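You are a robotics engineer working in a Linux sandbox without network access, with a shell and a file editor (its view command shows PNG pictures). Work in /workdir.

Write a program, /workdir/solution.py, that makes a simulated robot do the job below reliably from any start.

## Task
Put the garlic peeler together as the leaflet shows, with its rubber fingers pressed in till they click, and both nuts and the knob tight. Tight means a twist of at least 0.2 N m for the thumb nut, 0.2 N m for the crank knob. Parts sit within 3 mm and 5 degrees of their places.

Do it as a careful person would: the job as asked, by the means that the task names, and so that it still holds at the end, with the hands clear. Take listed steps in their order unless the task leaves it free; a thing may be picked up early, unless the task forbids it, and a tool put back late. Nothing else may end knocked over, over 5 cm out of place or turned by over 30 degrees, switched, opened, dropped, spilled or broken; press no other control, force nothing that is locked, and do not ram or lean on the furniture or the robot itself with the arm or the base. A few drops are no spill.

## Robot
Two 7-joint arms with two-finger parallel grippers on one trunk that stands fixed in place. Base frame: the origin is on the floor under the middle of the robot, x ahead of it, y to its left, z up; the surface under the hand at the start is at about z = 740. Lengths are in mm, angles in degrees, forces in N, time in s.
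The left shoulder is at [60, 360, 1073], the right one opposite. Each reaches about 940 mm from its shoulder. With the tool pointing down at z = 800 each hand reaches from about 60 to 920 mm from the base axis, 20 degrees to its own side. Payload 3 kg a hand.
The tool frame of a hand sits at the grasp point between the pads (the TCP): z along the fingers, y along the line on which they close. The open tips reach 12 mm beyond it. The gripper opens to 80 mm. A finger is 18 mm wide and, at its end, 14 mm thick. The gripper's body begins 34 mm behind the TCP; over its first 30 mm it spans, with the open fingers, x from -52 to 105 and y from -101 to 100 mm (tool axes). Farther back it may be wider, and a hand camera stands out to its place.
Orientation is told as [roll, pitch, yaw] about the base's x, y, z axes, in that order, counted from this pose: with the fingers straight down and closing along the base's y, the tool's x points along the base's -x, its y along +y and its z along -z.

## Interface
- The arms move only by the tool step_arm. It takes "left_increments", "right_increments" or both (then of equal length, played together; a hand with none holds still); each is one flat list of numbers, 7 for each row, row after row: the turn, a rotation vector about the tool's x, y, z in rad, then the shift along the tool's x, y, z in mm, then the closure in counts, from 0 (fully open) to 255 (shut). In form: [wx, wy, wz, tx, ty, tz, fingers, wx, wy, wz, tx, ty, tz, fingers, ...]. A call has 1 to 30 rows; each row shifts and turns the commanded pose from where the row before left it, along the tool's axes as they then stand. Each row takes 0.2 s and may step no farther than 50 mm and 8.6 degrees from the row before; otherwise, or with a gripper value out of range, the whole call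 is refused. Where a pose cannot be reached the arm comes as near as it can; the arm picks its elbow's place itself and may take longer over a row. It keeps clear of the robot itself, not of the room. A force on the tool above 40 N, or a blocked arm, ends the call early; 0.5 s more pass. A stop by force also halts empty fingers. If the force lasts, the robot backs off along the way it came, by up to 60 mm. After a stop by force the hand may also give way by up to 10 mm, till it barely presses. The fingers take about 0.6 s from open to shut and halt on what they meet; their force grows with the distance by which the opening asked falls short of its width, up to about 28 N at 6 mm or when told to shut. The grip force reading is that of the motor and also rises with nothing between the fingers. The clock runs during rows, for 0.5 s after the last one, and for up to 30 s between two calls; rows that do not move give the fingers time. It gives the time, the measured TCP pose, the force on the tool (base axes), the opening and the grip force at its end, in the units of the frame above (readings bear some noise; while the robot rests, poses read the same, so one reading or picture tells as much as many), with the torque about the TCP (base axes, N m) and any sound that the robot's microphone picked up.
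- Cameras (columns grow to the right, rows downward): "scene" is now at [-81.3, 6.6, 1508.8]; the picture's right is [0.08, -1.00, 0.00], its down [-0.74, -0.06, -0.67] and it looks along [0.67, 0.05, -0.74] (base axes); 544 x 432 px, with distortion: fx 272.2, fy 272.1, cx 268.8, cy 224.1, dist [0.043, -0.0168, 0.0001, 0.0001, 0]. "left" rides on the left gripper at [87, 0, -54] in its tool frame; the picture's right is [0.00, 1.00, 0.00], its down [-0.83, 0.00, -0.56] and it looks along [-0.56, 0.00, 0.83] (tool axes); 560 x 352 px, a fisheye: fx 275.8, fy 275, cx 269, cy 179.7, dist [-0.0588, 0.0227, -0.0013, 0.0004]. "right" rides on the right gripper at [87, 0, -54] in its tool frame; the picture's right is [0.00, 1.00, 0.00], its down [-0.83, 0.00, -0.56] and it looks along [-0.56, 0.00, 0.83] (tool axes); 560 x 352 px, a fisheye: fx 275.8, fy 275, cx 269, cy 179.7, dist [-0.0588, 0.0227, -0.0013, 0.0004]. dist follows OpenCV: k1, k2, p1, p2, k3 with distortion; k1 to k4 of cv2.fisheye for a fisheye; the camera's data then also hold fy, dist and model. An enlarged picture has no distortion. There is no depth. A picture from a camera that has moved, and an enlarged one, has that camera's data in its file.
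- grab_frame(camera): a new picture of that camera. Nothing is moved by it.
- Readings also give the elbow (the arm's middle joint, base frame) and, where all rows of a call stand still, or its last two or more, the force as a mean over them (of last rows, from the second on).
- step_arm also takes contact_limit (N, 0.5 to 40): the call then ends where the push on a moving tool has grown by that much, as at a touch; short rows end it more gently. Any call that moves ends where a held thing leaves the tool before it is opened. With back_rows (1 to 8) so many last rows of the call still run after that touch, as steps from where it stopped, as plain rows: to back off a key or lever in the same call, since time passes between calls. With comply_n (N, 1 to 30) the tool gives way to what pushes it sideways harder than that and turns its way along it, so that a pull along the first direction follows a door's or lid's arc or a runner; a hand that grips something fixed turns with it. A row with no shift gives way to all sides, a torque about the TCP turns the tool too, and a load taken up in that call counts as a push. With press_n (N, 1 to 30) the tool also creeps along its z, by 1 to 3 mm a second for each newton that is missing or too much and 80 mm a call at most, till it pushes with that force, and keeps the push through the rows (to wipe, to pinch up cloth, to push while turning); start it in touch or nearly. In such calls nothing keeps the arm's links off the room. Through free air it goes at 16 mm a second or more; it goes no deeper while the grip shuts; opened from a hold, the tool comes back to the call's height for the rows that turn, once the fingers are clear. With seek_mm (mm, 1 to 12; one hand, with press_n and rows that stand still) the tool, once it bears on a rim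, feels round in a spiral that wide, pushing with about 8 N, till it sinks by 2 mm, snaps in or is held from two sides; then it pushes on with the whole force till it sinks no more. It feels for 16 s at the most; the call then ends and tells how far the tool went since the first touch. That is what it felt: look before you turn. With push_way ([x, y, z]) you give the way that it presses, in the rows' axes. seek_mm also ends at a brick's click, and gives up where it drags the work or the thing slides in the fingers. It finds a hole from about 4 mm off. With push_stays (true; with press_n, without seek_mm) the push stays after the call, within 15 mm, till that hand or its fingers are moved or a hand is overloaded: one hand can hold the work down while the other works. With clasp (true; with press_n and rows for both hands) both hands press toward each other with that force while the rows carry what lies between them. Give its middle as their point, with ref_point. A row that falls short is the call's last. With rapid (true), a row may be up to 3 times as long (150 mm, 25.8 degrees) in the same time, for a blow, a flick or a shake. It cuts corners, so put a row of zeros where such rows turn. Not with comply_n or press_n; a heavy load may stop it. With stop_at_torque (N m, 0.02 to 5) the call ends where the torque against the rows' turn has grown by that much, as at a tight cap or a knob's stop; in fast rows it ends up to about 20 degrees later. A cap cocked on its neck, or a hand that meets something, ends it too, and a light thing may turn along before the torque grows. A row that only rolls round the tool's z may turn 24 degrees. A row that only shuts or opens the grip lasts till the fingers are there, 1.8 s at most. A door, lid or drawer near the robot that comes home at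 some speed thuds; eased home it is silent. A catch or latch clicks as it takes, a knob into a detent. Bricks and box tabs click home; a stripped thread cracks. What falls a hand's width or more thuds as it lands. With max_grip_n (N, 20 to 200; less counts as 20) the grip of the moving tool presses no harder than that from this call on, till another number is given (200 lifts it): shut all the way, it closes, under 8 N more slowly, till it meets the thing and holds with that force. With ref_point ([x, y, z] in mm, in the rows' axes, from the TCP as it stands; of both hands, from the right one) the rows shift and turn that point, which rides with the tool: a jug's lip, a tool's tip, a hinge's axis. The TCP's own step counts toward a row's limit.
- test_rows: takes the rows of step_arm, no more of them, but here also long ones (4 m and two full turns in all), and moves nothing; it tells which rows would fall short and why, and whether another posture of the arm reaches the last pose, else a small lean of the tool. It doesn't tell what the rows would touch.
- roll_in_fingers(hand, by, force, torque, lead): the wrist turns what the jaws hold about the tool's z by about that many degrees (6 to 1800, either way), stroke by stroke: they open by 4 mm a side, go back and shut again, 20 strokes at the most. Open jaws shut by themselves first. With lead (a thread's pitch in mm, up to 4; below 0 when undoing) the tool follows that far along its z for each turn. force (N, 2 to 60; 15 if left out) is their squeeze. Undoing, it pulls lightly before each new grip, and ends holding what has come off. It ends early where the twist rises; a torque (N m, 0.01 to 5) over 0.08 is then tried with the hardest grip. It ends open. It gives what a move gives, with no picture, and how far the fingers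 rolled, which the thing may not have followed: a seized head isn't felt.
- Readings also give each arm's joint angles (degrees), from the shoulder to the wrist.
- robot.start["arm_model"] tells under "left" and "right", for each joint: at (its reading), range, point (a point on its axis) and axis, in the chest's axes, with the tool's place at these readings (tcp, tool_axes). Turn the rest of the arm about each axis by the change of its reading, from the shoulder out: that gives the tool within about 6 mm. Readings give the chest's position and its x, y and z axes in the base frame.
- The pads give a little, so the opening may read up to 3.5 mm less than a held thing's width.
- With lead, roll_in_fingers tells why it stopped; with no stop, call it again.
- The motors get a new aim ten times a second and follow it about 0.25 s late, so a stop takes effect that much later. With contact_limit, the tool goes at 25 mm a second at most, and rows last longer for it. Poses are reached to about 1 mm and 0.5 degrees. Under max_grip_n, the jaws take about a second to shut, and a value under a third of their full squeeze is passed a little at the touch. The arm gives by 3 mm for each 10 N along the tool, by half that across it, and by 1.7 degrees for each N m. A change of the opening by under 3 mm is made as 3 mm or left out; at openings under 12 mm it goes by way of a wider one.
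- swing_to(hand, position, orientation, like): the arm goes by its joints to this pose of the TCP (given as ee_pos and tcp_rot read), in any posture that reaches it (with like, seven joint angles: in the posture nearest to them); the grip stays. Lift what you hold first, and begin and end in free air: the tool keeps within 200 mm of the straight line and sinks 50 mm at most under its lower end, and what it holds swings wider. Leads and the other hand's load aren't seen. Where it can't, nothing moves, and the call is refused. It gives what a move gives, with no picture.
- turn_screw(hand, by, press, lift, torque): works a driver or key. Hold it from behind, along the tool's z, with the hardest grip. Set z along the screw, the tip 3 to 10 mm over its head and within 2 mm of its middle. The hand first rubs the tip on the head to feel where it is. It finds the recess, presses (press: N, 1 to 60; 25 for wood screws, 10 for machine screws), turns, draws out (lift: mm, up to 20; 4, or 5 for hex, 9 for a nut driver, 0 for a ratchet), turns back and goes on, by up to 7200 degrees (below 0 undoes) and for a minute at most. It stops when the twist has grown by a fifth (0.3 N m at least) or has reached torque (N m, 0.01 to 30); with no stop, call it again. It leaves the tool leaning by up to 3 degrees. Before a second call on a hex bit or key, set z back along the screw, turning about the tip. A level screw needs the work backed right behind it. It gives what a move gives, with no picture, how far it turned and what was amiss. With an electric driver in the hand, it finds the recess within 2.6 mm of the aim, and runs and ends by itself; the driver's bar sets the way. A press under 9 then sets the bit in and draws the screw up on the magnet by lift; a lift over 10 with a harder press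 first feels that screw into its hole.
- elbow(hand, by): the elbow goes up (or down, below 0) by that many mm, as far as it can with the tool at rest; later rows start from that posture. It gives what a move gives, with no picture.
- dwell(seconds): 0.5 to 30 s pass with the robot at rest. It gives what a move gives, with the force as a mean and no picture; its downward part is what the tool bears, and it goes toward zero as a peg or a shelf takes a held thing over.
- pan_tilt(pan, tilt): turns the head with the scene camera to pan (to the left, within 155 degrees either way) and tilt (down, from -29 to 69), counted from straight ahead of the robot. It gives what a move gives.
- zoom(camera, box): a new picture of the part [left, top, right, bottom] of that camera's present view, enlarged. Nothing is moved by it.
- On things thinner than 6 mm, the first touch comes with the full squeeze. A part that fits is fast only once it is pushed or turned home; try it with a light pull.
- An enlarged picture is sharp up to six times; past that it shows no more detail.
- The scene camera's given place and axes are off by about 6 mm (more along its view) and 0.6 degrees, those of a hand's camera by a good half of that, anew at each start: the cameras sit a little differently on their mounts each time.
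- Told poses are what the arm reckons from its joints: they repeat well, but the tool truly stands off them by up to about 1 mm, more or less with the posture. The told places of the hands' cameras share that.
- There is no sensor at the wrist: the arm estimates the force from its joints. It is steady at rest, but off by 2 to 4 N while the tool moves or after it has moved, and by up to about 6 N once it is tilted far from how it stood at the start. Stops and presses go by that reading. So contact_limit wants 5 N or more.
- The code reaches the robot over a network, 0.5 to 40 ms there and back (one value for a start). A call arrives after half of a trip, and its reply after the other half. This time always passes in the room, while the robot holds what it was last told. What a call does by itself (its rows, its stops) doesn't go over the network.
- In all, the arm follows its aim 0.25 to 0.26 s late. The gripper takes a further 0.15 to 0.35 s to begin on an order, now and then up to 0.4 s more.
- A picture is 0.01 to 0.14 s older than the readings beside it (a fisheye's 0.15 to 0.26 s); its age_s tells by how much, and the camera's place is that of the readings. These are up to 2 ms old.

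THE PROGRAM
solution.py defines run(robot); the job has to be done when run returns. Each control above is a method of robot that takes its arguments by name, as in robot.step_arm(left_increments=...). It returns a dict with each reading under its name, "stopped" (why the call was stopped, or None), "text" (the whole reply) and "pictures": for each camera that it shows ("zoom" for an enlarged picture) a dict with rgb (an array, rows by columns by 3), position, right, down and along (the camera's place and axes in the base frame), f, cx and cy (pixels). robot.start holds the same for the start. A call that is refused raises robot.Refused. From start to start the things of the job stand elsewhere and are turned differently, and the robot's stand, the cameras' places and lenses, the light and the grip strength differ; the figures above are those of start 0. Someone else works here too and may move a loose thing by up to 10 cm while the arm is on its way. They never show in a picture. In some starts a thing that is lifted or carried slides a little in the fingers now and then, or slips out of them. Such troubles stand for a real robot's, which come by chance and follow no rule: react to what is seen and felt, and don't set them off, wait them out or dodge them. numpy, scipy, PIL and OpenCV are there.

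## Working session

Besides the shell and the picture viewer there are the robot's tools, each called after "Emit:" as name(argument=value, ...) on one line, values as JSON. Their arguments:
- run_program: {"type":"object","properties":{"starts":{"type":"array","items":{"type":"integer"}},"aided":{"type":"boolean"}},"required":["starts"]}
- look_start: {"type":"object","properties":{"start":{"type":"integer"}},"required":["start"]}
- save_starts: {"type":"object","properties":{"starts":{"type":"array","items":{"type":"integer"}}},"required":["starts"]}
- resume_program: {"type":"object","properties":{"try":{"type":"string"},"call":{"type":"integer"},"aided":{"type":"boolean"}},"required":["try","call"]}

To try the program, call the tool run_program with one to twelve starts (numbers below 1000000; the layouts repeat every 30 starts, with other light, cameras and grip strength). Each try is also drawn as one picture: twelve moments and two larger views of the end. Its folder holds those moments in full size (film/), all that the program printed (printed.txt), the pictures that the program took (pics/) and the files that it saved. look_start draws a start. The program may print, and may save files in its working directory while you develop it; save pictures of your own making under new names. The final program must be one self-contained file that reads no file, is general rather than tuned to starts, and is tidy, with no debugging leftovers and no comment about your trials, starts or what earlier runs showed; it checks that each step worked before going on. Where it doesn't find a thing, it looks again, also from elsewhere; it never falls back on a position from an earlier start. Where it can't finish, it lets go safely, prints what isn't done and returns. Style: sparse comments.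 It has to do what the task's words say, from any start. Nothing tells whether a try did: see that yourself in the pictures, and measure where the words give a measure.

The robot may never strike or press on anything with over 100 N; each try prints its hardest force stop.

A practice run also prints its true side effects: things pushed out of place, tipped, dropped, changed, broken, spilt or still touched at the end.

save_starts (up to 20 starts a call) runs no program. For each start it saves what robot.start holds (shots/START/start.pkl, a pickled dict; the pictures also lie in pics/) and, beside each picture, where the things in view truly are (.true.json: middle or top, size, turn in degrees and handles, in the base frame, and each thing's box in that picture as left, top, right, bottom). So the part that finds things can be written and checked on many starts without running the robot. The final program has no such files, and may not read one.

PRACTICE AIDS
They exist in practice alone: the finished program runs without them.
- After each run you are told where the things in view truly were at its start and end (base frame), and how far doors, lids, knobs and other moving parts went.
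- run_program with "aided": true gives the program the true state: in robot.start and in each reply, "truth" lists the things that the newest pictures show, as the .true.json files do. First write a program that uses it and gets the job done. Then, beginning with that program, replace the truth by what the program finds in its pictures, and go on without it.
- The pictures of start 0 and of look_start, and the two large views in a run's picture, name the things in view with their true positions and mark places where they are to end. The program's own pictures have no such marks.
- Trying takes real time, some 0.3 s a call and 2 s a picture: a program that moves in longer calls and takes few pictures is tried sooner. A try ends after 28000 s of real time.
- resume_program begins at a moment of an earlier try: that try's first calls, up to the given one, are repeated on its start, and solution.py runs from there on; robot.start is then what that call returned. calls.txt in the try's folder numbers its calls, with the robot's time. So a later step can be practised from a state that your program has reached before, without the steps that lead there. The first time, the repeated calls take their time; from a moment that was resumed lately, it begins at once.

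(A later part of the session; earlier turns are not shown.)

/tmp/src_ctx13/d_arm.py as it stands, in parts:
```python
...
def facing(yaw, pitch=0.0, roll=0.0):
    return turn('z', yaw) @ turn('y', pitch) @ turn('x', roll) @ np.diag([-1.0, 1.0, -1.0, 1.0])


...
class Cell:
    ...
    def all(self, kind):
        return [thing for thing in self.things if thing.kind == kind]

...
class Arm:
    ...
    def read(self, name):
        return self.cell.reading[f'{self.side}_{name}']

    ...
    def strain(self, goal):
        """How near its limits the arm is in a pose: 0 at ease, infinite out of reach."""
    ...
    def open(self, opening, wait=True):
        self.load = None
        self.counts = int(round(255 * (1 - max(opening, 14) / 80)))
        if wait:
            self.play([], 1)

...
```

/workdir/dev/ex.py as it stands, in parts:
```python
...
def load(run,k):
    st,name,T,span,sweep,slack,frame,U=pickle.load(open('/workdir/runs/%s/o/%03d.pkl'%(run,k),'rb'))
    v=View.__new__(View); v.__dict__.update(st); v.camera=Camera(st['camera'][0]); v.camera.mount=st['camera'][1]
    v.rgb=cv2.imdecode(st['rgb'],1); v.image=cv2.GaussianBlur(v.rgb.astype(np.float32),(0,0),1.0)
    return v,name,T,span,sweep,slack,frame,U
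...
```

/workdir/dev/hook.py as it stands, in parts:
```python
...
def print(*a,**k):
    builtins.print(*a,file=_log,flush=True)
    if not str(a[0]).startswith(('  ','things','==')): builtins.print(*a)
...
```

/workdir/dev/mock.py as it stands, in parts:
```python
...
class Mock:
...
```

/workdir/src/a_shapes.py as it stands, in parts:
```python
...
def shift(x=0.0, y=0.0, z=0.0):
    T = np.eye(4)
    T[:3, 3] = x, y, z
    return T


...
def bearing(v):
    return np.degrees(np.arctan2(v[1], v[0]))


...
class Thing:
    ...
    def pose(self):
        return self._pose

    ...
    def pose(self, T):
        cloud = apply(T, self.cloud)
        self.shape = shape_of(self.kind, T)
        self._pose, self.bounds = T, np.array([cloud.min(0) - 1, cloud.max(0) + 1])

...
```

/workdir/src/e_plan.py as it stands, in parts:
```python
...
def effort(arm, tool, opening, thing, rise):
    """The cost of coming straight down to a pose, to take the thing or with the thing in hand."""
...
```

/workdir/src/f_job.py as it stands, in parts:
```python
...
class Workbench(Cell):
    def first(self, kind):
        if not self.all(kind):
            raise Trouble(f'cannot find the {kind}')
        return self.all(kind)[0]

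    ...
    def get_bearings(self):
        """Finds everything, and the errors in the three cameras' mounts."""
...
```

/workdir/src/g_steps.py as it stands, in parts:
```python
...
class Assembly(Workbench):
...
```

```bash
cd /workdir; sed -n 1,309p src/a_shapes.py | grep -v '^$' | sed -n 95,300p
```

```text
POST = 98.0
RAIL = 60.4
HANDLE = 65.6
SHAFT_HOLE = 62.0
ROTOR_HOLES = [41.0 * np.array([np.cos(a), np.sin(a)]) for a in np.radians(60 * np.arange(6))]
BLOCK_HOLES = [(x, y) for x in (-70, -30, 10) for y in (-22, 22)]
STUD = [(4, 104), (4, 114.5), (3, 116)]
CRANK_SIDE = [(-12.5, 6.7), (-6.6, 12.6), (6.6, 12.6), (68.2, 8.6), (76, 3.1)]
CRANK_PLATE = np.array([(x, y, 11.8) for x, y in CRANK_SIDE] + [(x, -y, 11.8) for x, y in CRANK_SIDE[::-1]])
LOBED = star([(14.5, 12.5, 5.8), (14.5, 12.5, 14.7), (13, 11.2, 16)]) + lathe([(13, 4.4), (12.5, 14.7), (11.2, 16)])
CAP = lathe([(10.3, 16), (10.3, 17.4), (9.1, 18.5)])
COLLAR = lathe([(8, 0), (8, 5)])
RIBS = [(r, z + dz) for z in (14, 20, 26, 32) for r, dz in ((6.1, -2), (7.05, 0), (6.1, 2))]
SHAPES = {
    'base': Shape(sum((lathe([(8, 60), (8, 92), (4, 92)] + STUD, x) for x in (-POST, POST)), []),
                  [oblong(115, 65, 14)] + [ring(r, z, x) for x in (-POST, POST)
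                                           for r, z in ((8, 92), (3, 116))], 180),
    'boss': Shape([], [ring(14, 22), ring(11, 25), ring(3.25, 42)]),
    'stud': Shape(lathe(STUD), [ring(3, 116)]),
    'bearing': Shape([], [ring(10.35, 10)]),
    'pan': Shape([], [ring(77, 22), ring(75.8, 22), ring(14.3, 2.5)]),
    'rotor': Shape([], [ring(61, 10), ring(13.9, 34.6), hexagon(12.6, 34.6)]
                   + [ring(4.22, 10, *h) for h in ROTOR_HOLES], 60),
    'finger': Shape(lathe([(2.8, 0), (4, 2), (4, 8), (7.8, 8), (7.8, 11), (6.1, 11)] + RIBS
                          + [(5.8, 38), (3.8, 40)]), tolerance=0.45),
    'shaft': Shape(stack(hexagon(12, 2), hexagon(12, 14)) + lathe([(7, 14), (7, 64)])
                   + stack(hexagon(11, 64), hexagon(11, 74.3), hexagon(8.6, 75.5))
                   + lathe([(4, 75.5), (4, 86.2), (3, 87.5)]),
                   [ring(7, 64), hexagon(11, 64), hexagon(11, 74.3), hexagon(8.6, 75.5), ring(3, 87.5)]
                   + ridges(11, 64, 74.3) + ridges(12, 2, 14), 60),
    'drum': Shape([], [ring(69.5, 72.5), ring(64.8, 72.5)]),
    'bar': Shape([], [oblong(113.3, 18.7, 10, 3), ring(10.35, 10)]
                 + [ring(4.22, 10, x) for x in (-POST, POST)], 180),
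    'nut': Shape(LOBED, [rosette(13, 11.2, 16), rosette(4.3, 3.75, 16)], 60),
    'bush': Shape(lathe([(9.3, 0.5), (10, 1.5), (10, 10), (14, 10), (14, 18)]), [ring(14, 18), ring(8.27, 18)]),
    'crank': Shape(lathe([(9.8, 18.2), (11.3, 38.2), (9, 46.4)], HANDLE) + stack(CRANK_PLATE - 11.5 * UP, CRANK_PLATE),
                   [hexagon(12.6, 12), ring(9, 46.4, HANDLE)] + [CRANK_PLATE[[k - 1, k]] for k in (-1, 0, 1)], 360),
    'knob': Shape(LOBED + CAP, [rosette(13, 11.2, 16), ring(9.1, 18.5)], 60),
    'rails': Shape([], [oblong(5, 22, 12) + (x, 0, 0) for x in (-RAIL, RAIL)], 180),
    'block': Shape([], [oblong(90, 40, 20, 2.5)] + [ring(4.4, 20, *h) for h in BLOCK_HOLES], 360),
}
TOPPLED_SHAPES = {
    'nut': Shape(LOBED + COLLAR, [rosette(4.3, 3.75, 16), ring(4.1, 0)], 60),
    'knob': Shape(LOBED + COLLAR + CAP + lathe([(9.1, 18.5), (6, 19.5), (2, 20)]), [ring(4.1, 0)], 60),
}
def shape_of(kind, pose):
    return TOPPLED_SHAPES[kind] if kind in TOPPLED_SHAPES and lean(pose) > 25 else SHAPES.get(kind)
def box(hx, hy, low, high, x=0.0):
    return x, hx, hy, 0.0, 0.0, low, high
def rod(r, low, high, x=0.0, bore=0.0):
    return x, 0.0, 0.0, bore, r, low, high
BODIES = {
    'base': [box(115, 65, 0, 14), rod(14, 14, 25), rod(5, 25, 42)]
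            + [rod(r, low, high, x) for x in (-POST, POST) for r, low, high in ((8, 14, 92), (4, 92, 116))],
    'pan': [rod(70, 0, 2.5), rod(74, 2.5, 11, bore=68), rod(77, 11, 22, bore=71)],
    'rotor': [rod(61, 0, 10), rod(14, 10, 35)],
    'finger': [rod(4, 0, 8), rod(7.5, 8, 40)],
    'shaft': [rod(7, 0, 75), rod(4, 75, 88)],
    'drum': [rod(69.5, 0, 72.5, bore=64.8)],
    'bar': [box(113.5, 19, 0, 10)],
    'rails': [box(5, 28, 0, 18, x) for x in (-RAIL, RAIL)] + [box(RAIL, 5, 0, 8)],
    'nut': [rod(14, 0, 16)],
    'bush': [rod(10, 0, 10), rod(14, 10, 18)],
    'crank': [box(44, 12.6, 0, 12, 32), rod(11.5, 12, 48, HANDLE)],
    'knob': [rod(14, 0, 19)],
    'block': [box(90, 40, 0, 20)],
    'leaflet': [box(20, 240, 0, 305, 20)],
}
class Thing:
    """A part or an obstacle where it was last seen."""
    def __init__(self, kind, pose):
        self.kind = kind
        self.body = np.array(BODIES[kind], float)
        self.fitted = self.seen = False
        self.riders = []
        self.solids = []
        cloud = []
        for x, hx, hy, bore, r, low, high in self.body:
            outlines = [ring(r, z, x) if r else oblong(hx, hy, z) + (x, 0, 0) for z in (low, high)]
            self.solids += [] if bore else stack(*outlines)
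            cloud += [a + t * (b - a) for a, b in sides(outlines[0]) for t in np.arange(0, 1, 8 / norm(b - a))]
            cloud += list(outlines[1])
            grid = np.mgrid[-hx - r:hx + r:9, -hy - r:hy + r:9].reshape(2, -1).T
            cloud += [(x + u, v, 0) for u, v in grid if not low and corner_distance(abs(u) - hx, abs(v) - hy) < r - 3]
        self.cloud = np.array(cloud)
        self.radius = norm(self.cloud, axis=1).max()
        self.pose = self.origin = pose
    @property
    def pose(self):
        return self._pose
    @pose.setter
    def pose(self, T):
        cloud = apply(T, self.cloud)
        self.shape = shape_of(self.kind, T)
        self._pose, self.bounds = T, np.array([cloud.min(0) - 1, cloud.max(0) + 1])
    @property
    def place(self):
        return self.pose[:3, 3]
    def move(self, pose):
        for rider in self.riders:
            rider.move(pose @ inv(self.pose) @ rider.pose)
        self.pose = pose
    def distance(self, points):
        px, py, pz = apply(inv(self.pose), points).T[..., None]
        x, hx, hy, bore, r, low, high = self.body.T
        across = np.maximum(corner_distance(np.abs(px - x) - hx, np.abs(py) - hy) - r, bore - np.hypot(px - x, py))
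        return corner_distance(across, np.maximum(low - pz, pz - high)).min(1)
def corner_distance(a, b):
    return np.hypot(np.maximum(a, 0), np.maximum(b, 0)) + np.minimum(np.maximum(a, b), 0)
BULKY = ('pan', 'rotor', 'drum', 'bar')
LYING = shift(z=20) @ turn('y', -92.2)
SAGGING = shift(14) @ turn('y', 5.5) @ shift(-14)
# how a part may lie after a fall, and the round section by which it is picked up then: a point on its axis, its width
LOBED_STANCES = [turn('x', 180)] + [turn('x', a) @ turn('z', b) for a in (90, 38) for b in (0, 30)]
TUMBLES = {
    'shaft': ([turn('y', 90) @ turn('z', a) for a in (0, 30)], (0, 0, 24), 14),
    'nut': (LOBED_STANCES, (0, 0, 14), 27),
    'knob': (LOBED_STANCES, (0, 0, 15), 27),
    'bush': ([turn('x', 90), turn('x', 68), turn('x', 180)], (0, 0, 17), 28),
    'crank': ([turn('x', 90), turn('x', -90), turn('y', 152)], (HANDLE, 0, 36), 22),
}
def resting(kind, x, y, yaw):
    """The pose of a thing as it lies on the table."""
    if kind in ('finger', 'shaft'):
        return flat(x, y, TABLE + 7.4, yaw) @ inv(LYING) @ shift(z=-24 * (kind == 'shaft'))
    return flat(x, y, TABLE, yaw)
def set_down(thing, T):
    """The thing, turned like T, on the table over the origin."""
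    cloud = apply(T, thing.cloud)
    return shift(*-(cloud.min(0) + cloud.max(0))[:2] / 2, TABLE - cloud[:, 2].min()) @ T
def toppled(thing):
    return thing.kind in TUMBLES and lean(thing.pose) > 45
```

```bash
cd /workdir; cat runs/045_start27/pics/006_scene.json; echo; cat > dev/mkpics.py <<'E'
import glob,json,pickle,numpy as np,os
from PIL import Image
for n in range(20,30):
    d=f'/workdir/runs/045_start{n}'; P=[]
    for f in sorted(glob.glob(d+'/pics/*.json')):
        k=int(os.path.basename(f)[:3]) if os.path.basename(f)[:4].count('_') else 9999
        if 0<k and len(P)<7:
            p=json.load(open(f)); p['rgb']=np.array(Image.open(f[:-4]+'png').convert('RGB')); P.append(p)
    print(n,[ (p['rgb'].shape,round(p['f'])) for p in P][:3])
    os.makedirs(f'/workdir/runs/024_start{n}',exist_ok=True); pickle.dump(P,open(f'/workdir/runs/024_start{n}/pics.pkl','wb'))
E
python dev/mkpics.py; (timeout 280 python dev/mock.py 27 24 > /tmp/m1.txt 2>&1 &) ; timeout 280 python dev/mock.py 28 26; cat /tmp/m1.txt
```

```text
{"position": [-83.4, 4.1, 1505.7], "right": [0.0511, -0.9987, 0.0], "down": [-0.7648, -0.0391, -0.6431], "along": [0.6422, 0.0329, -0.7658], "f": 250.9, "cx": 268.8, "cy": 224.1, "fy": 250.7, "dist": [0.043, -0.0168, 0.0001, 0.0001, 0], "model": "radial", "age_s": 0.026}
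20 [((432, 544, 3), 241), ((435, 544, 3), 724), ((435, 544, 3), 799)]
21 [((432, 544, 3), 286), ((435, 544, 3), 746), ((435, 544, 3), 802)]
22 [((432, 544, 3), 222), ((435, 544, 3), 722), ((435, 544, 3), 797)]
23 [((432, 544, 3), 248), ((435, 544, 3), 724), ((435, 544, 3), 799)]
24 [((432, 544, 3), 221), ((435, 544, 3), 722), ((435, 544, 3), 798)]
25 [((432, 544, 3), 245), ((435, 544, 3), 725), ((435, 544, 3), 799)]
26 [((432, 544, 3), 263), ((435, 544, 3), 726), ((435, 544, 3), 801)]
27 [((432, 544, 3), 251), ((435, 544, 3), 724), ((435, 544, 3), 799)]
28 [((432, 544, 3), 249), ((435, 544, 3), 725), ((435, 544, 3), 799)]
29 [((432, 544, 3), 229), ((435, 544, 3), 722), ((435, 544, 3), 798)]
28 143s calls 518 zooms 144 t 1152 pa:l ro:r fi:l fi:l fi:l fi:l PUT fi:r fi:r PUT fi:l sh:l PUT fi:r PUT fi:l sh:l dr:r ba:l nu:r nu:r PUT nu:r bu:r cr:l PUT cr:r kn:l
     HIT left -1 at [524.  10. 844.] in slide<press<press_home
     HIT left -4 at [524.  10. 836.] in slide<let_go
     HIT left -5 at [302. 372. 776.] in slide<grasp<take<set_aside<fetch
     REACH left [331. -18. 797.  -7.  -8. -31.] in travel<put_down<set_aside<fetch
     HIT left -7 at [390. 150. 768.] in slide<let_go<put_down<set_aside<fetch
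     REACH left [390.  -7. 883.   0. -22. -70.] in travel<park<sight_seat<look_ahead<fetch
26 43s calls 49 zooms 27 t 120 pa:l ro:l
     TROUBLE there is no spot for the finger set_aside < fetch < fit[('leaflet', [899.0, 3.0, 740.0]), ('bar', [647.0, 26.0, 752.0]), ('rails', [647.0, 26.0, 740.0]), ('block', [554.0, -187.0, 740.0]), ('shaft', [554.0, -249.0, 745.0]), ('drum', [859.0, -249.0, 740.0]), ('finger', [507.0, -141.0, 748.0]), ('finger', [480.0, 78.0, 748.0]), ('finger', [481.0, -98.0, 748.0]), ('finger', [492.0, -315.0, 748.0]), ('finger', [611.0, -213.0, 748.0]), ('finger', [648.0, -251.0, 748.0]), ('knob', [573.0, 17.0, 740.0]), ('bush', [558.0, 80.0, 740.0]), ('nut', [512.0, 116.0, 740.0]), ('nut', [563.0, -346.0, 740.0]), ('crank', [594.0, 391.0, 740.0])]
27 37s calls 49 zooms 27 t 122 pa:l ro:l
     TROUBLE there is no spot for the finger set_aside < fetch < fit[('leaflet', [882.0, 28.0, 740.0]), ('bar', [610.0, 59.0, 752.0]), ('rails', [610.0, 59.0, 740.0]), ('block', [559.0, -194.0, 740.0]), ('shaft', [557.0, -256.0, 745.0]), ('drum', [708.0, -170.0, 740.0]), ('finger', [494.0, -185.0, 748.0]), ('finger', [490.0, -295.0, 748.0]), ('finger', [604.0, -308.0, 748.0]), ('finger', [506.0, -323.0, 748.0]), ('finger', [430.0, -195.0, 748.0]), ('finger', [674.0, 23.0, 748.0]), ('knob', [721.0, -315.0, 740.0]), ('bush', [494.0, 67.0, 740.0]), ('nut', [498.0, -57.0, 740.0]), ('nut', [520.0, 121.0, 740.0]), ('crank', [642.0, 503.0, 740.0])]
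24 76s calls 482 zooms 142 t 1039 ba:r PUT pa:l ro:l fi:r fi:r fi:r fi:r fi:l PUT fi:r fi:r PUT fi:r sh:l dr:r ba:l nu:l nu:l bu:l cr:l PUT cr:l kn:l
     HIT left -1 at [738. 208. 838.] in slide<press<press_home
     HIT left -2 at [738. 208. 835.] in slide<let_go
```

View /workdir/runs/045_start27/film.png

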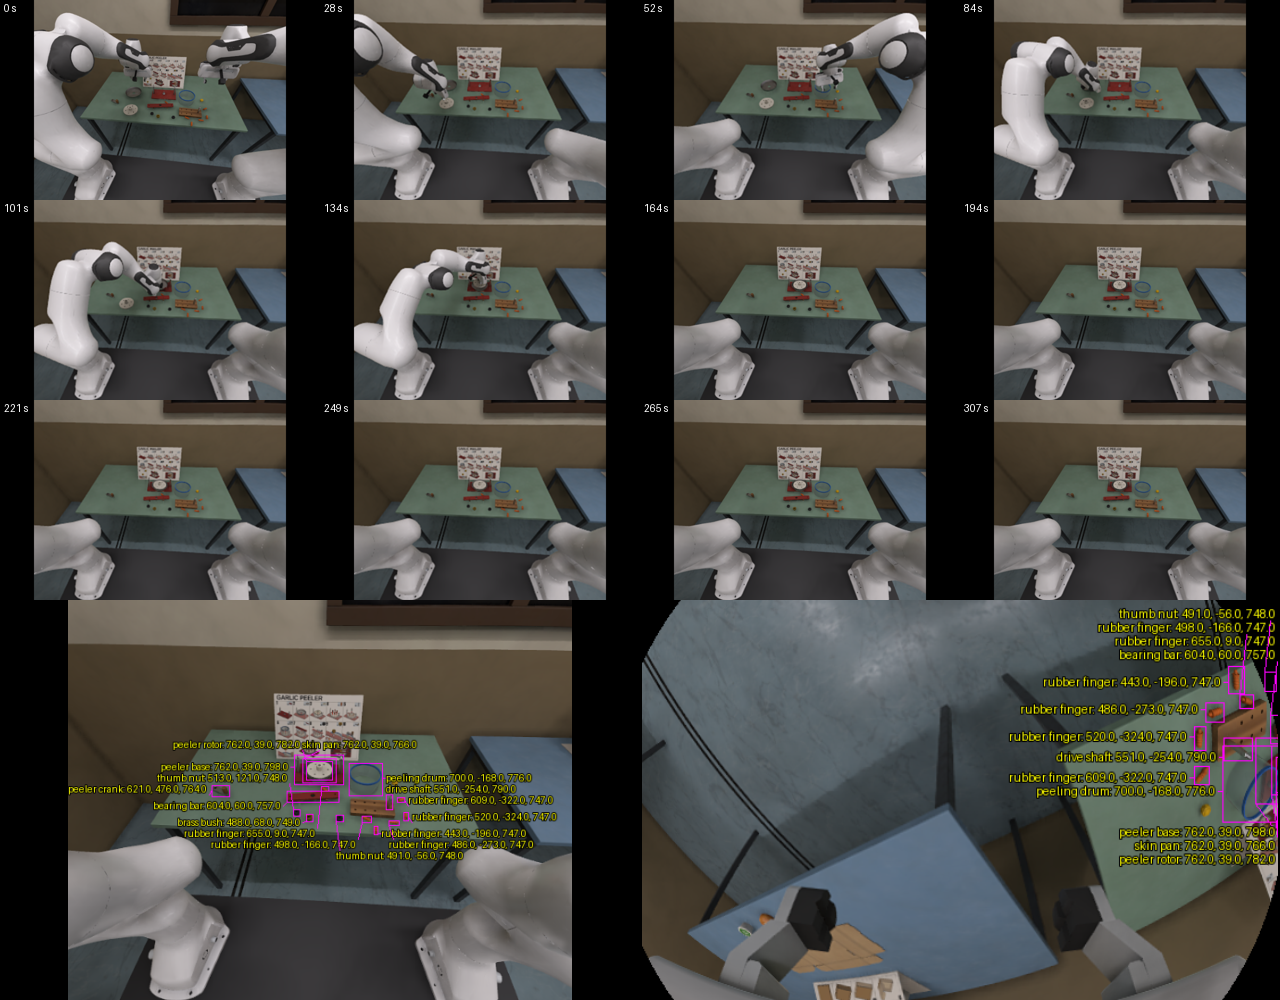

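```bash
cd /workdir; cat > /tmp/t27.py <<'E'
exec(open('/workdir/dev/mock.py').read().split("def run1")[0])
for n in map(int,sys.argv[1:]):
    m=Mock(n); m.log=[]; job=m.job=Assembly(m); job.get_bearings()
    tr=json.load(open(f'/workdir/shots/{n}/pics/000_scene.true.json')); tr=tr if isinstance(tr,list) else tr['things']
    b=job.first('base'); t=[x for x in tr if x['name']=='peeler base'][0]; print(n,b.place,t['middle'],[ (l.place,bearing(l.pose[:,0])) for l in job.all('leaflet')])
    for a in range(0,360,30):
        p=np.array(t['middle'][:2])+41*np.array([np.cos(np.radians(a)),np.sin(np.radians(a))])
        print(a,p,[ '%.1f %.1f'%(min(arm.strain(shift(*p,802)@facing(y)) for y in range(0,360,15)),min(effort(arm,shift(*p,804)@facing(y),24,None,36) for y in range(0,360,15))) for arm in job.arms])
E
timeout 200 python /tmp/t27.py 27 26; for s in 24 26 28; do grep -n -B1 -A0 'stop\|left the\|slip' runs/045_start$s/calls.txt | head -0; done; tail -3 runs/045_start26/calls.txt; ls runs/045_start26/film
```

```text
1246 2561.3 s step_arm
1247 2562.0 s step_arm
1248 2563.4 s step_arm
00_0s.png
01_84s.png
02_182s.png
03_368s.png
04_703s.png
05_945s.png
06_1128s.png
07_1461s.png
08_1800s.png
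09_2114s.png
10_2349s.png
11_2563s.pngTraceback (most recent call last):
  File "/tmp/t27.py", line 5, in <module>
    b=job.first('base'); t=[x for x in tr if x['name']=='peeler base'][0]; print(n,b.place,t['middle'],[ (l.place,bearing(l.pose[:,0])) for l in job.all('leaflet')])
                                                                                           ~^^^^^^^^^^
KeyError: 'middle'
```

View /workdir/runs/045_start26/film.png

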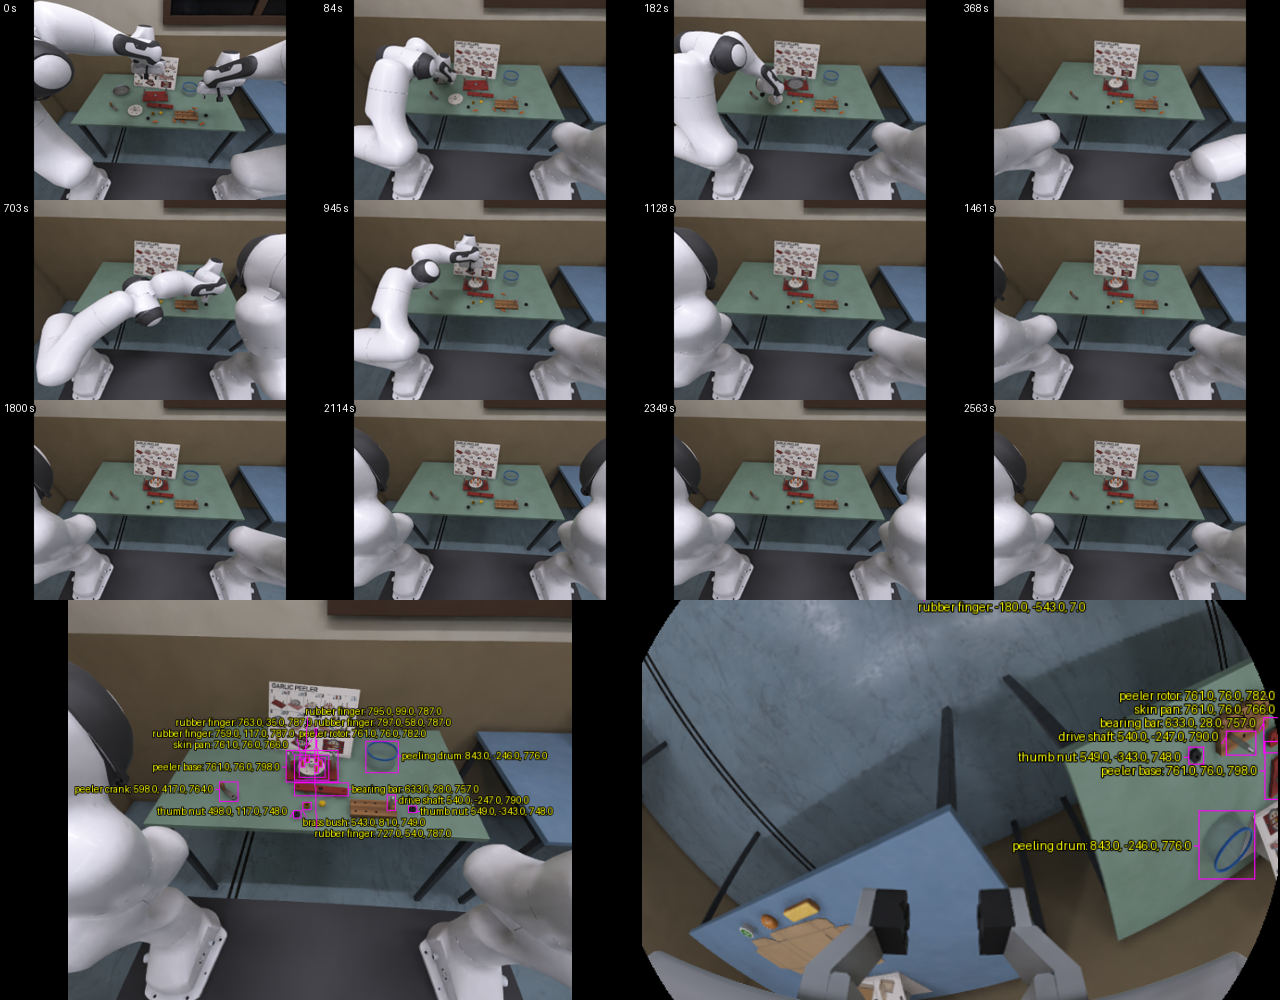

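View /workdir/runs/045_start28/film.png

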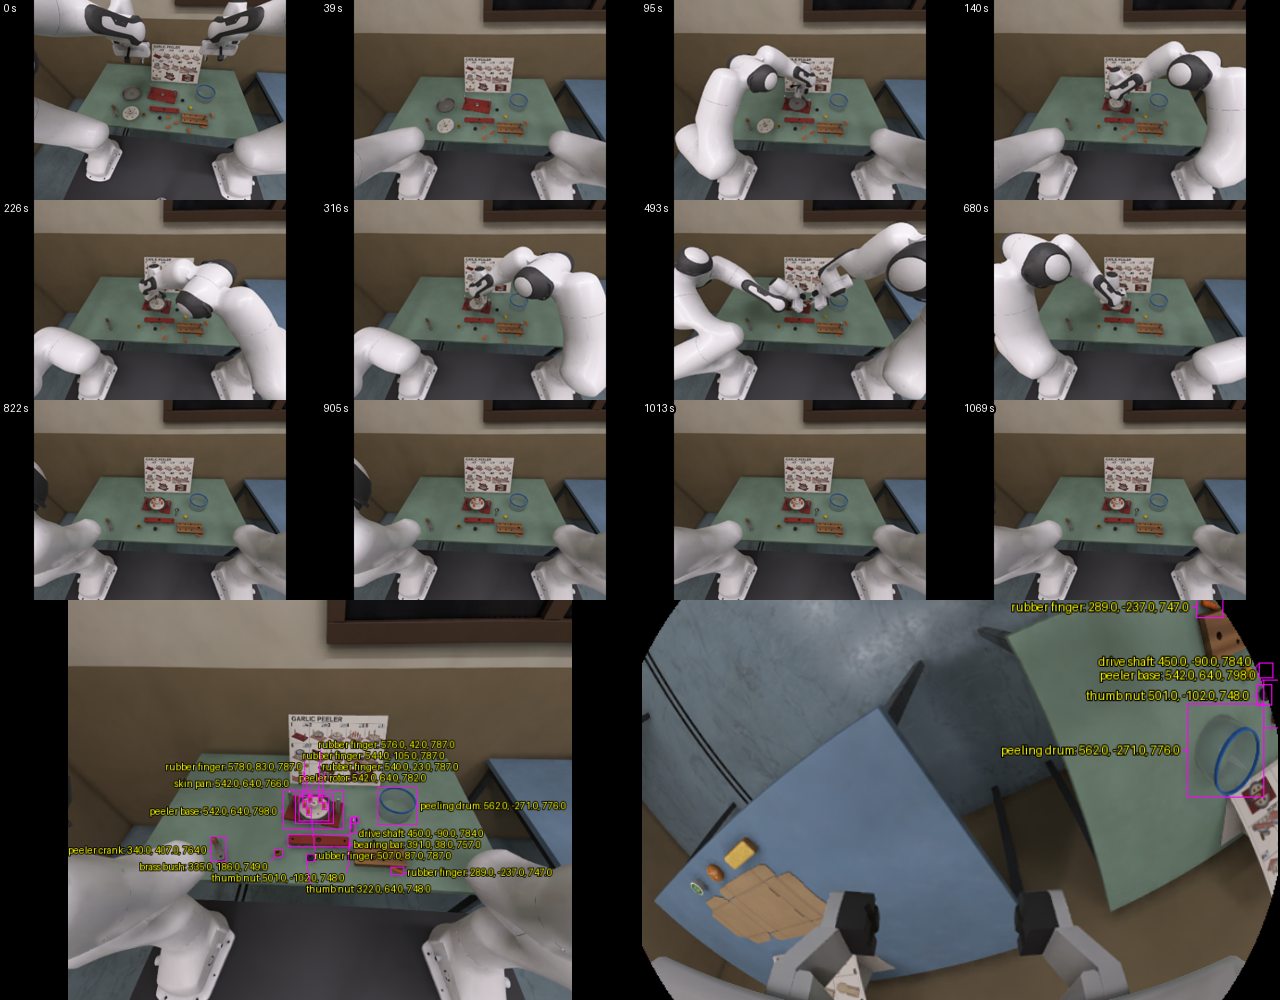

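View /workdir/runs/045_start24/film.png

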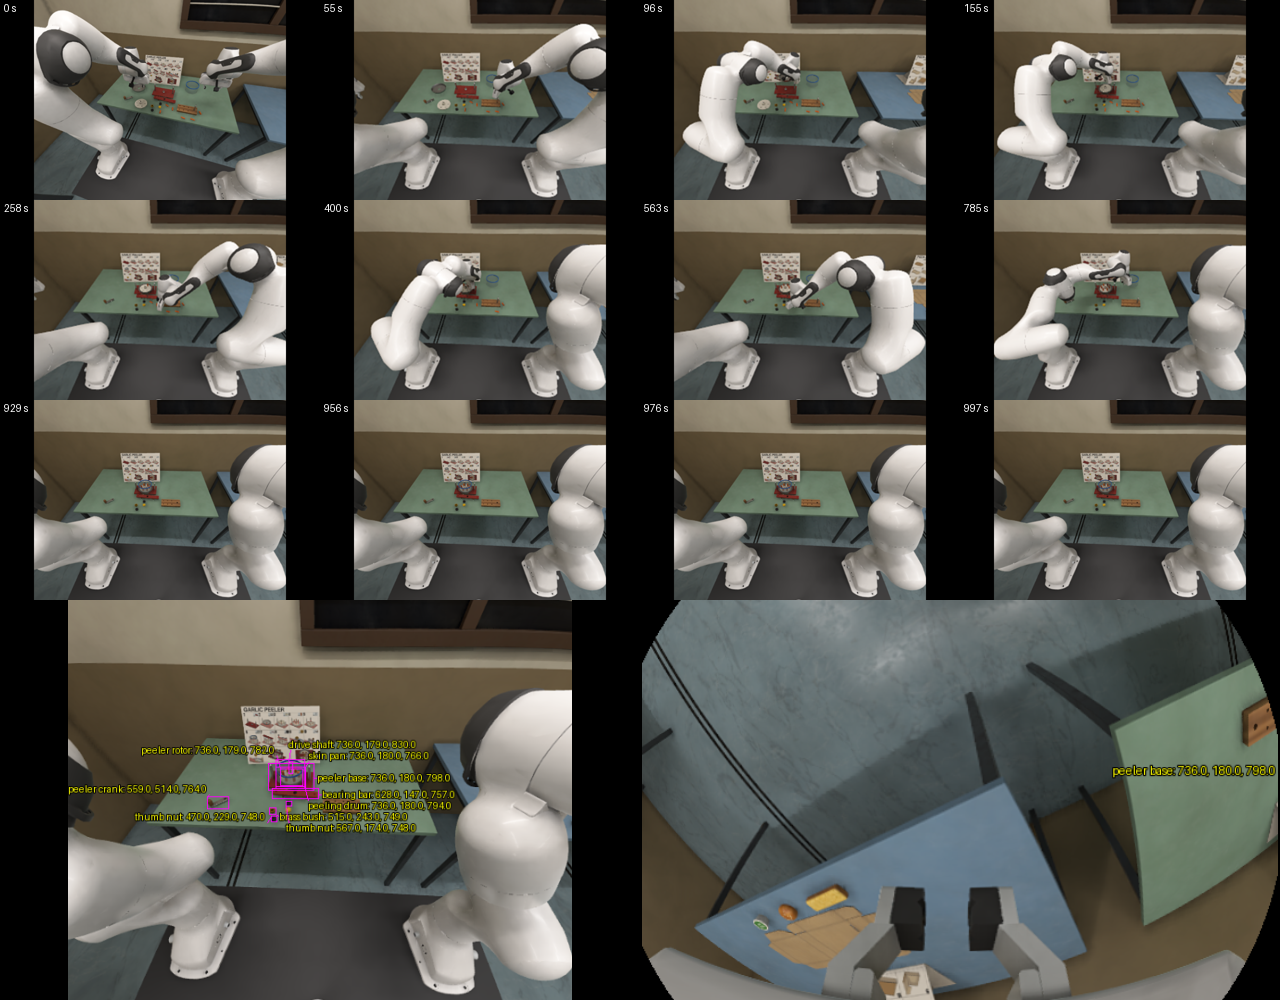

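```bash
cd /workdir; python - <<'E'
import json
tr=json.load(open('shots/28/pics/000_scene.true.json')); tr=tr if isinstance(tr,list) else tr['things']
for t in tr[:2]+tr[7:10]: print(t)
print(len(tr),[t['name'] for t in tr])
E
cat > dev/mo.py <<'E'
import sys,glob,json,os,cv2,numpy as np
d=sys.argv[1]; a,b=map(int,sys.argv[2].split('-')); out=sys.argv[3]
calls=[l.split() for l in open(f'/workdir/runs/{d}/calls.txt')]
pc=[c for c in calls if c[3] in('zoom','grab_frame')]
fs=sorted([f for f in glob.glob(f'/workdir/runs/{d}/pics/*.png') if not os.path.basename(f).startswith('000')],key=lambda f:int(os.path.basename(f).split('_')[0]))
ims=[]
for f in fs:
    k=int(os.path.basename(f).split('_')[0]); j=json.load(open(f[:-3]+'json'))
    if a<=k<=b and j['position'][2]<1400:
        im=cv2.resize(cv2.imread(f),(200,200)); c=[c for c in calls if int(c[0])==k-1]
        cv2.putText(im,'%d %s'%(k,c[0][1] if c else ''),(2,12),0,.45,(0,255,255),1); cv2.putText(im,'%d %d %d'%tuple(j['position']),(2,195),0,.45,(0,255,255),1); ims.append(im)
print(len(ims),len(fs),len(pc)); ims=ims[:56]
while len(ims)%8: ims.append(ims[0]*0)
cv2.imwrite(out,np.vstack([np.hstack(ims[i:i+8]) for i in range(0,len(ims),8)]))
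E
ls runs/045_start26/pics | tail -3;  ls runs/045_start26/pics | wc -l; grep -n grab_frame runs/045_start26/calls.txt | cut -d: -f2 | tr '\n' ';'; echo; grep grab_frame runs/045_start28/calls.txt | tr '\n' ';'; echo;  grep grab_frame runs/045_start24/calls.txt | tr '\n' ';'
```

```text
{'name': 'peeler base', 'centre': [542.0, 64.0, 798.0], 'size': [230.0, 130.0, 116.0], 'yaw': 81.0, 'tilt': 0, 'foot_top_z': [740.0, 856.0], 'box': [244, 180, 310, 225]}
{'name': 'skin pan', 'centre': [531.0, 328.0, 751.0], 'size': [154.0, 154.0, 22.0], 'yaw': 34.0, 'tilt': 0, 'foot_top_z': [740.0, 762.0], 'box': [191, 185, 230, 218]}
{'name': 'peeler crank', 'centre': [340.0, 407.0, 764.0], 'size': [90.0, 26.0, 48.0], 'yaw': 34.0, 'tilt': 0, 'foot_top_z': [740.0, 788.0], 'box': [167, 226, 183, 253]}
{'name': 'rubber finger', 'centre': [287.0, -240.0, 747.0], 'size': [15.0, 15.0, 40.0], 'yaw': -103.0, 'tilt': 92, 'foot_top_z': [739.0, 755.0], 'box': [358, 271, 372, 277]}
{'name': 'rubber finger', 'centre': [247.0, -143.0, 747.0], 'size': [15.0, 15.0, 40.0], 'yaw': 21.0, 'tilt': 92, 'foot_top_z': [739.0, 755.0], 'box': [330, 276, 338, 288]}
16 ['peeler base', 'skin pan', 'peeler rotor', 'drive shaft', 'peeling drum', 'bearing bar', 'brass bush', 'peeler crank', 'rubber finger', 'rubber finger', 'rubber finger', 'rubber finger', 'rubber finger', 'rubber finger', 'thumb nut', 'thumb nut']
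993_zoom.png
995_zoom.json
995_zoom.png
790
5 11.3 s grab_frame;55 117.5 s grab_frame;207 386.6 s grab_frame;374 738.8 s grab_frame;424 846.8 s grab_frame;478 957.8 s grab_frame;554 1131.7 s grab_frame;673 1383.6 s grab_frame;754 1553.4 s grab_frame;837 1725.2 s grab_frame;872 1799.7 s grab_frame;910 1877.5 s grab_frame;946 1952.7 s grab_frame;986 2033.7 s grab_frame;1026 2114.0 s grab_frame;1063 2190.5 s grab_frame;1104 2272.1 s grab_frame;1141 2348.7 s grab_frame;1179 2426.4 s grab_frame;1217 2503.6 s grab_frame;
5 11.0 s grab_frame;405 795.2 s grab_frame;417 822.0 s grab_frame;431 850.8 s grab_frame;443 877.3 s grab_frame;456 904.7 s grab_frame;468 931.1 s grab_frame;481 958.6 s grab_frame;493 985.5 s grab_frame;506 1013.1 s grab_frame;518 1039.7 s grab_frame;532 1068.4 s grab_frame;
5 10.8 s grab_frame;435 799.4 s grab_frame;503 929.5 s grab_frame;512 936.0 s grab_frame;521 942.7 s grab_frame;530 949.5 s grab_frame;539 956.3 s grab_frame;548 962.9 s grab_frame;557 969.5 s grab_frame;566 976.4 s grab_frame;575 983.4 s grab_frame;584 990.2 s grab_frame;593 997.0 s grab_frame;
```

```bash
cd /workdir; python dev/mo.py 045_start26 340-560 v/a.png; python dev/mo.py 045_start26 560-760 v/b.png; python dev/mo.py 045_start28 365-410 v/c.png; sed -n '725,754p' runs/045_start26/calls.txt | tr '\n' ';'
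```

```text
42 392 392
34 392 392
9 167 167
725 1494.8 s step_arm;726 1494.8 s zoom;727 1496.5 s step_arm;728 1496.6 s zoom;729 1497.9 s step_arm;730 1499.0 s step_arm;731 1500.2 s step_arm;732 1502.3 s step_arm;733 1503.3 s step_arm;734 1504.2 s step_arm;735 1505.4 s step_arm;736 1506.7 s step_arm;737 1507.7 s step_arm;738 1512.6 s step_arm;739 1515.7 s elbow;740 1519.6 s step_arm;741 1520.4 s step_arm;742 1521.3 s step_arm;743 1528.7 s step_arm;744 1531.2 s step_arm;745 1533.0 s elbow;746 1539.6 s step_arm;747 1540.4 s step_arm;748 1540.4 s zoom;749 1549.2 s step_arm;750 1550.0 s step_arm;751 1551.3 s step_arm;752 1552.3 s pan_tilt;753 1553.4 s dwell;754 1553.4 s grab_frame;
```

View /workdir/v/b.png

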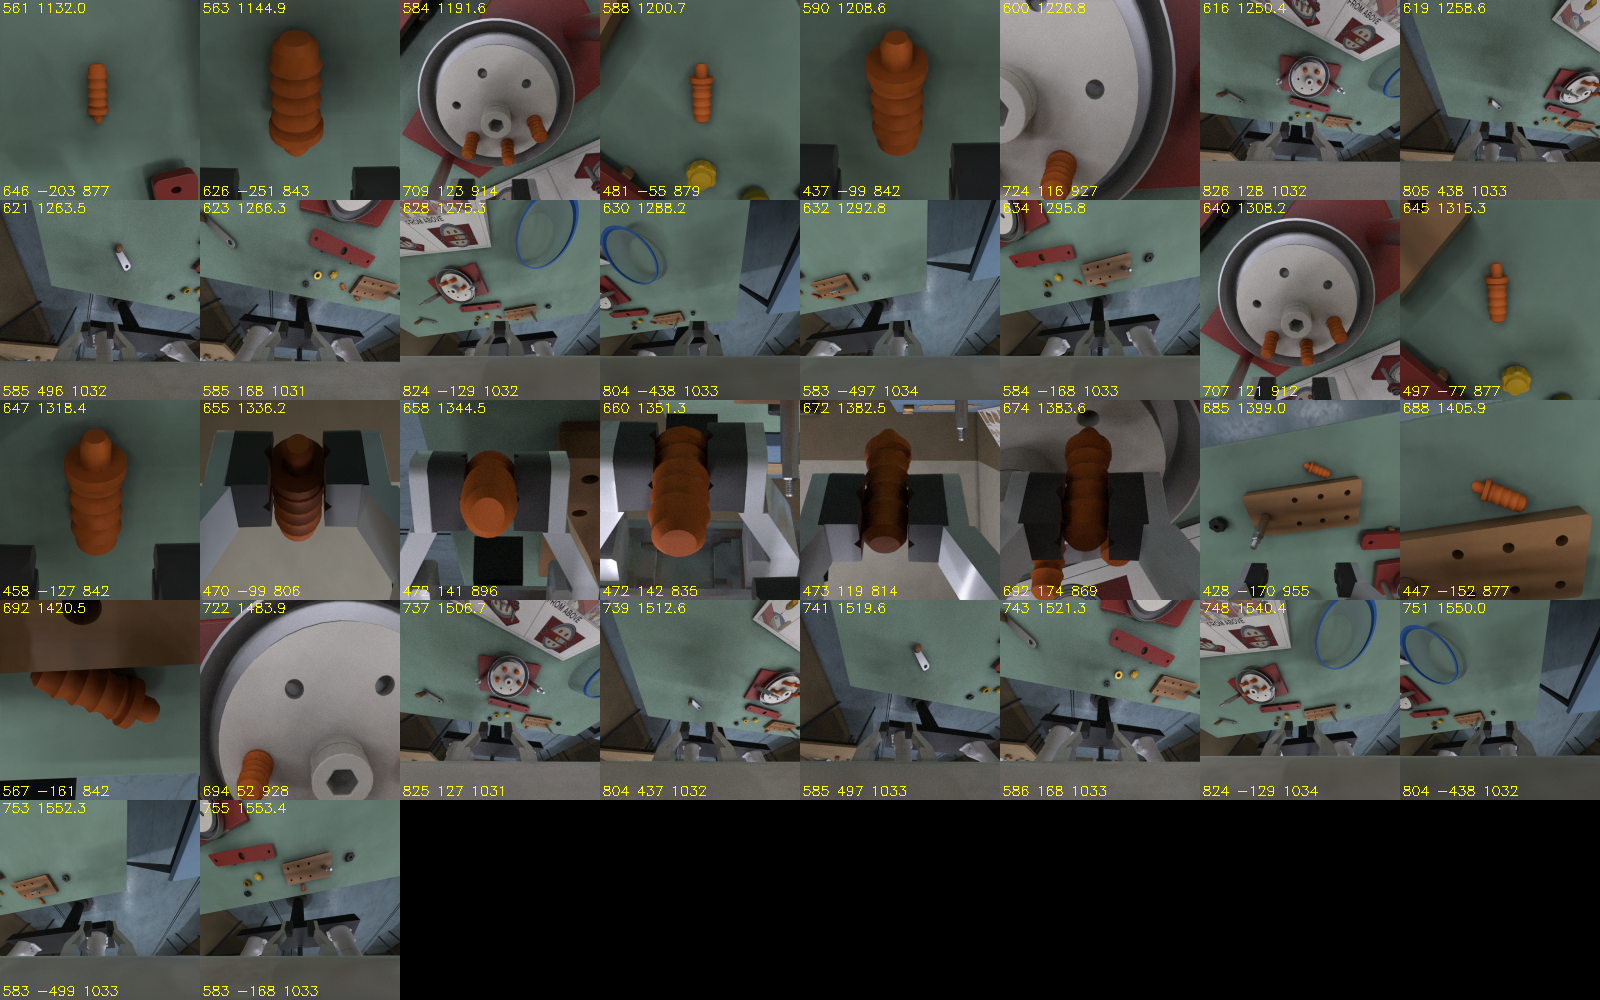

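View /workdir/v/c.png

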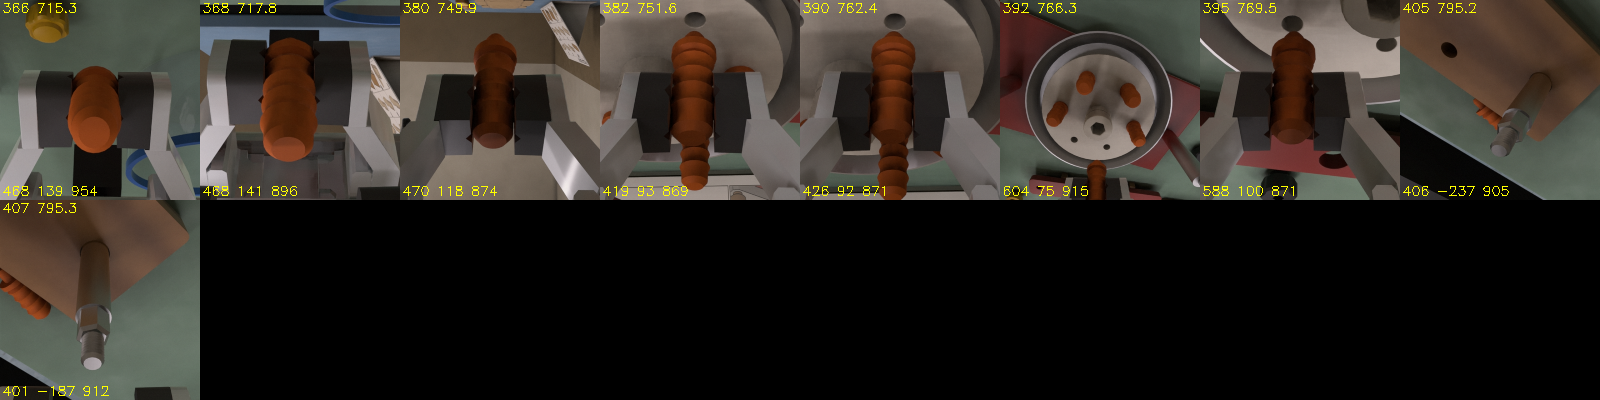

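```bash
cd /workdir; cat > dev/mo.py <<'E'
import sys,glob,json,os,cv2,numpy as np
d=sys.argv[1]; rs=[tuple(map(int,r.split('-'))) for r in sys.argv[2].split(',')]; out=sys.argv[3]
calls=[l.split() for l in open(f'/workdir/runs/{d}/calls.txt')]
pc=[c for c in calls if c[3] in('zoom','grab_frame')]
fs=sorted([f for f in glob.glob(f'/workdir/runs/{d}/pics/*.png') if not os.path.basename(f).startswith('000')],key=lambda f:int(os.path.basename(f).split('_')[0]))
ims=[]
for f,c in zip(fs,pc):
    k=int(c[0]); j=json.load(open(f[:-3]+'json'))
    if any(a<=k<=b for a,b in rs) and j['position'][2]<1020:
        im=cv2.resize(cv2.imread(f),(200,200))
        cv2.putText(im,'%d %s #%s'%(k,c[1],os.path.basename(f).split('_')[0]),(2,12),0,.45,(0,255,255),1); cv2.putText(im,'%d %d %d'%tuple(j['position']),(2,195),0,.45,(0,255,255),1); ims.append(im)
print(len(ims),len(fs),len(pc)); ims=ims[:48]
while len(ims)%8: ims.append(ims[0]*0)
cv2.imwrite(out,np.vstack([np.hstack(ims[i:i+8]) for i in range(0,len(ims),8)]))
E
python dev/mo.py 045_start26 640-840 v/a.png; python dev/mo.py 045_start28 375-410 v/c.png; sed -n '800,837p' runs/045_start26/calls.txt | awk '{printf "%s %s %s;",$1,$2,substr($4,1,4)}'; echo; sed -n '385,405p' runs/045_start28/calls.txt | awk '{printf "%s %s %s;",$1,$2,substr($4,1,4)}'
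```

```text
17 392 392
4 167 167
800 1650.3 zoom;801 1655.4 step;802 1657.1 step;803 1657.2 zoom;804 1659.1 step;805 1659.1 zoom;806 1660.7 step;807 1661.9 step;808 1663.0 step;809 1665.2 step;810 1666.3 step;811 1667.2 step;812 1668.4 step;813 1669.7 step;814 1670.9 step;815 1673.2 elbo;816 1678.3 step;817 1678.4 zoom;818 1679.8 elbo;819 1685.0 step;820 1685.0 zoom;821 1686.5 step;822 1687.8 step;823 1689.0 step;824 1691.7 step;825 1693.8 step;826 1695.0 step;827 1696.1 step;828 1697.7 step;829 1704.3 step;830 1706.0 step;831 1712.7 step;832 1712.7 zoom;833 1716.5 elbo;834 1723.1 step;835 1724.2 pan_;836 1725.2 dwel;837 1725.2 grab;
385 758.2 step;386 758.3 zoom;387 760.1 step;388 761.2 step;389 762.4 step;390 764.5 step;391 766.3 step;392 767.3 step;393 768.4 step;394 769.5 step;395 771.1 step;396 771.9 elbo;397 776.3 step;398 777.9 elbo;399 783.7 step;400 785.0 step;401 785.0 zoom;402 793.2 step;403 794.2 pan_;404 795.2 dwel;405 795.2 grab;
```

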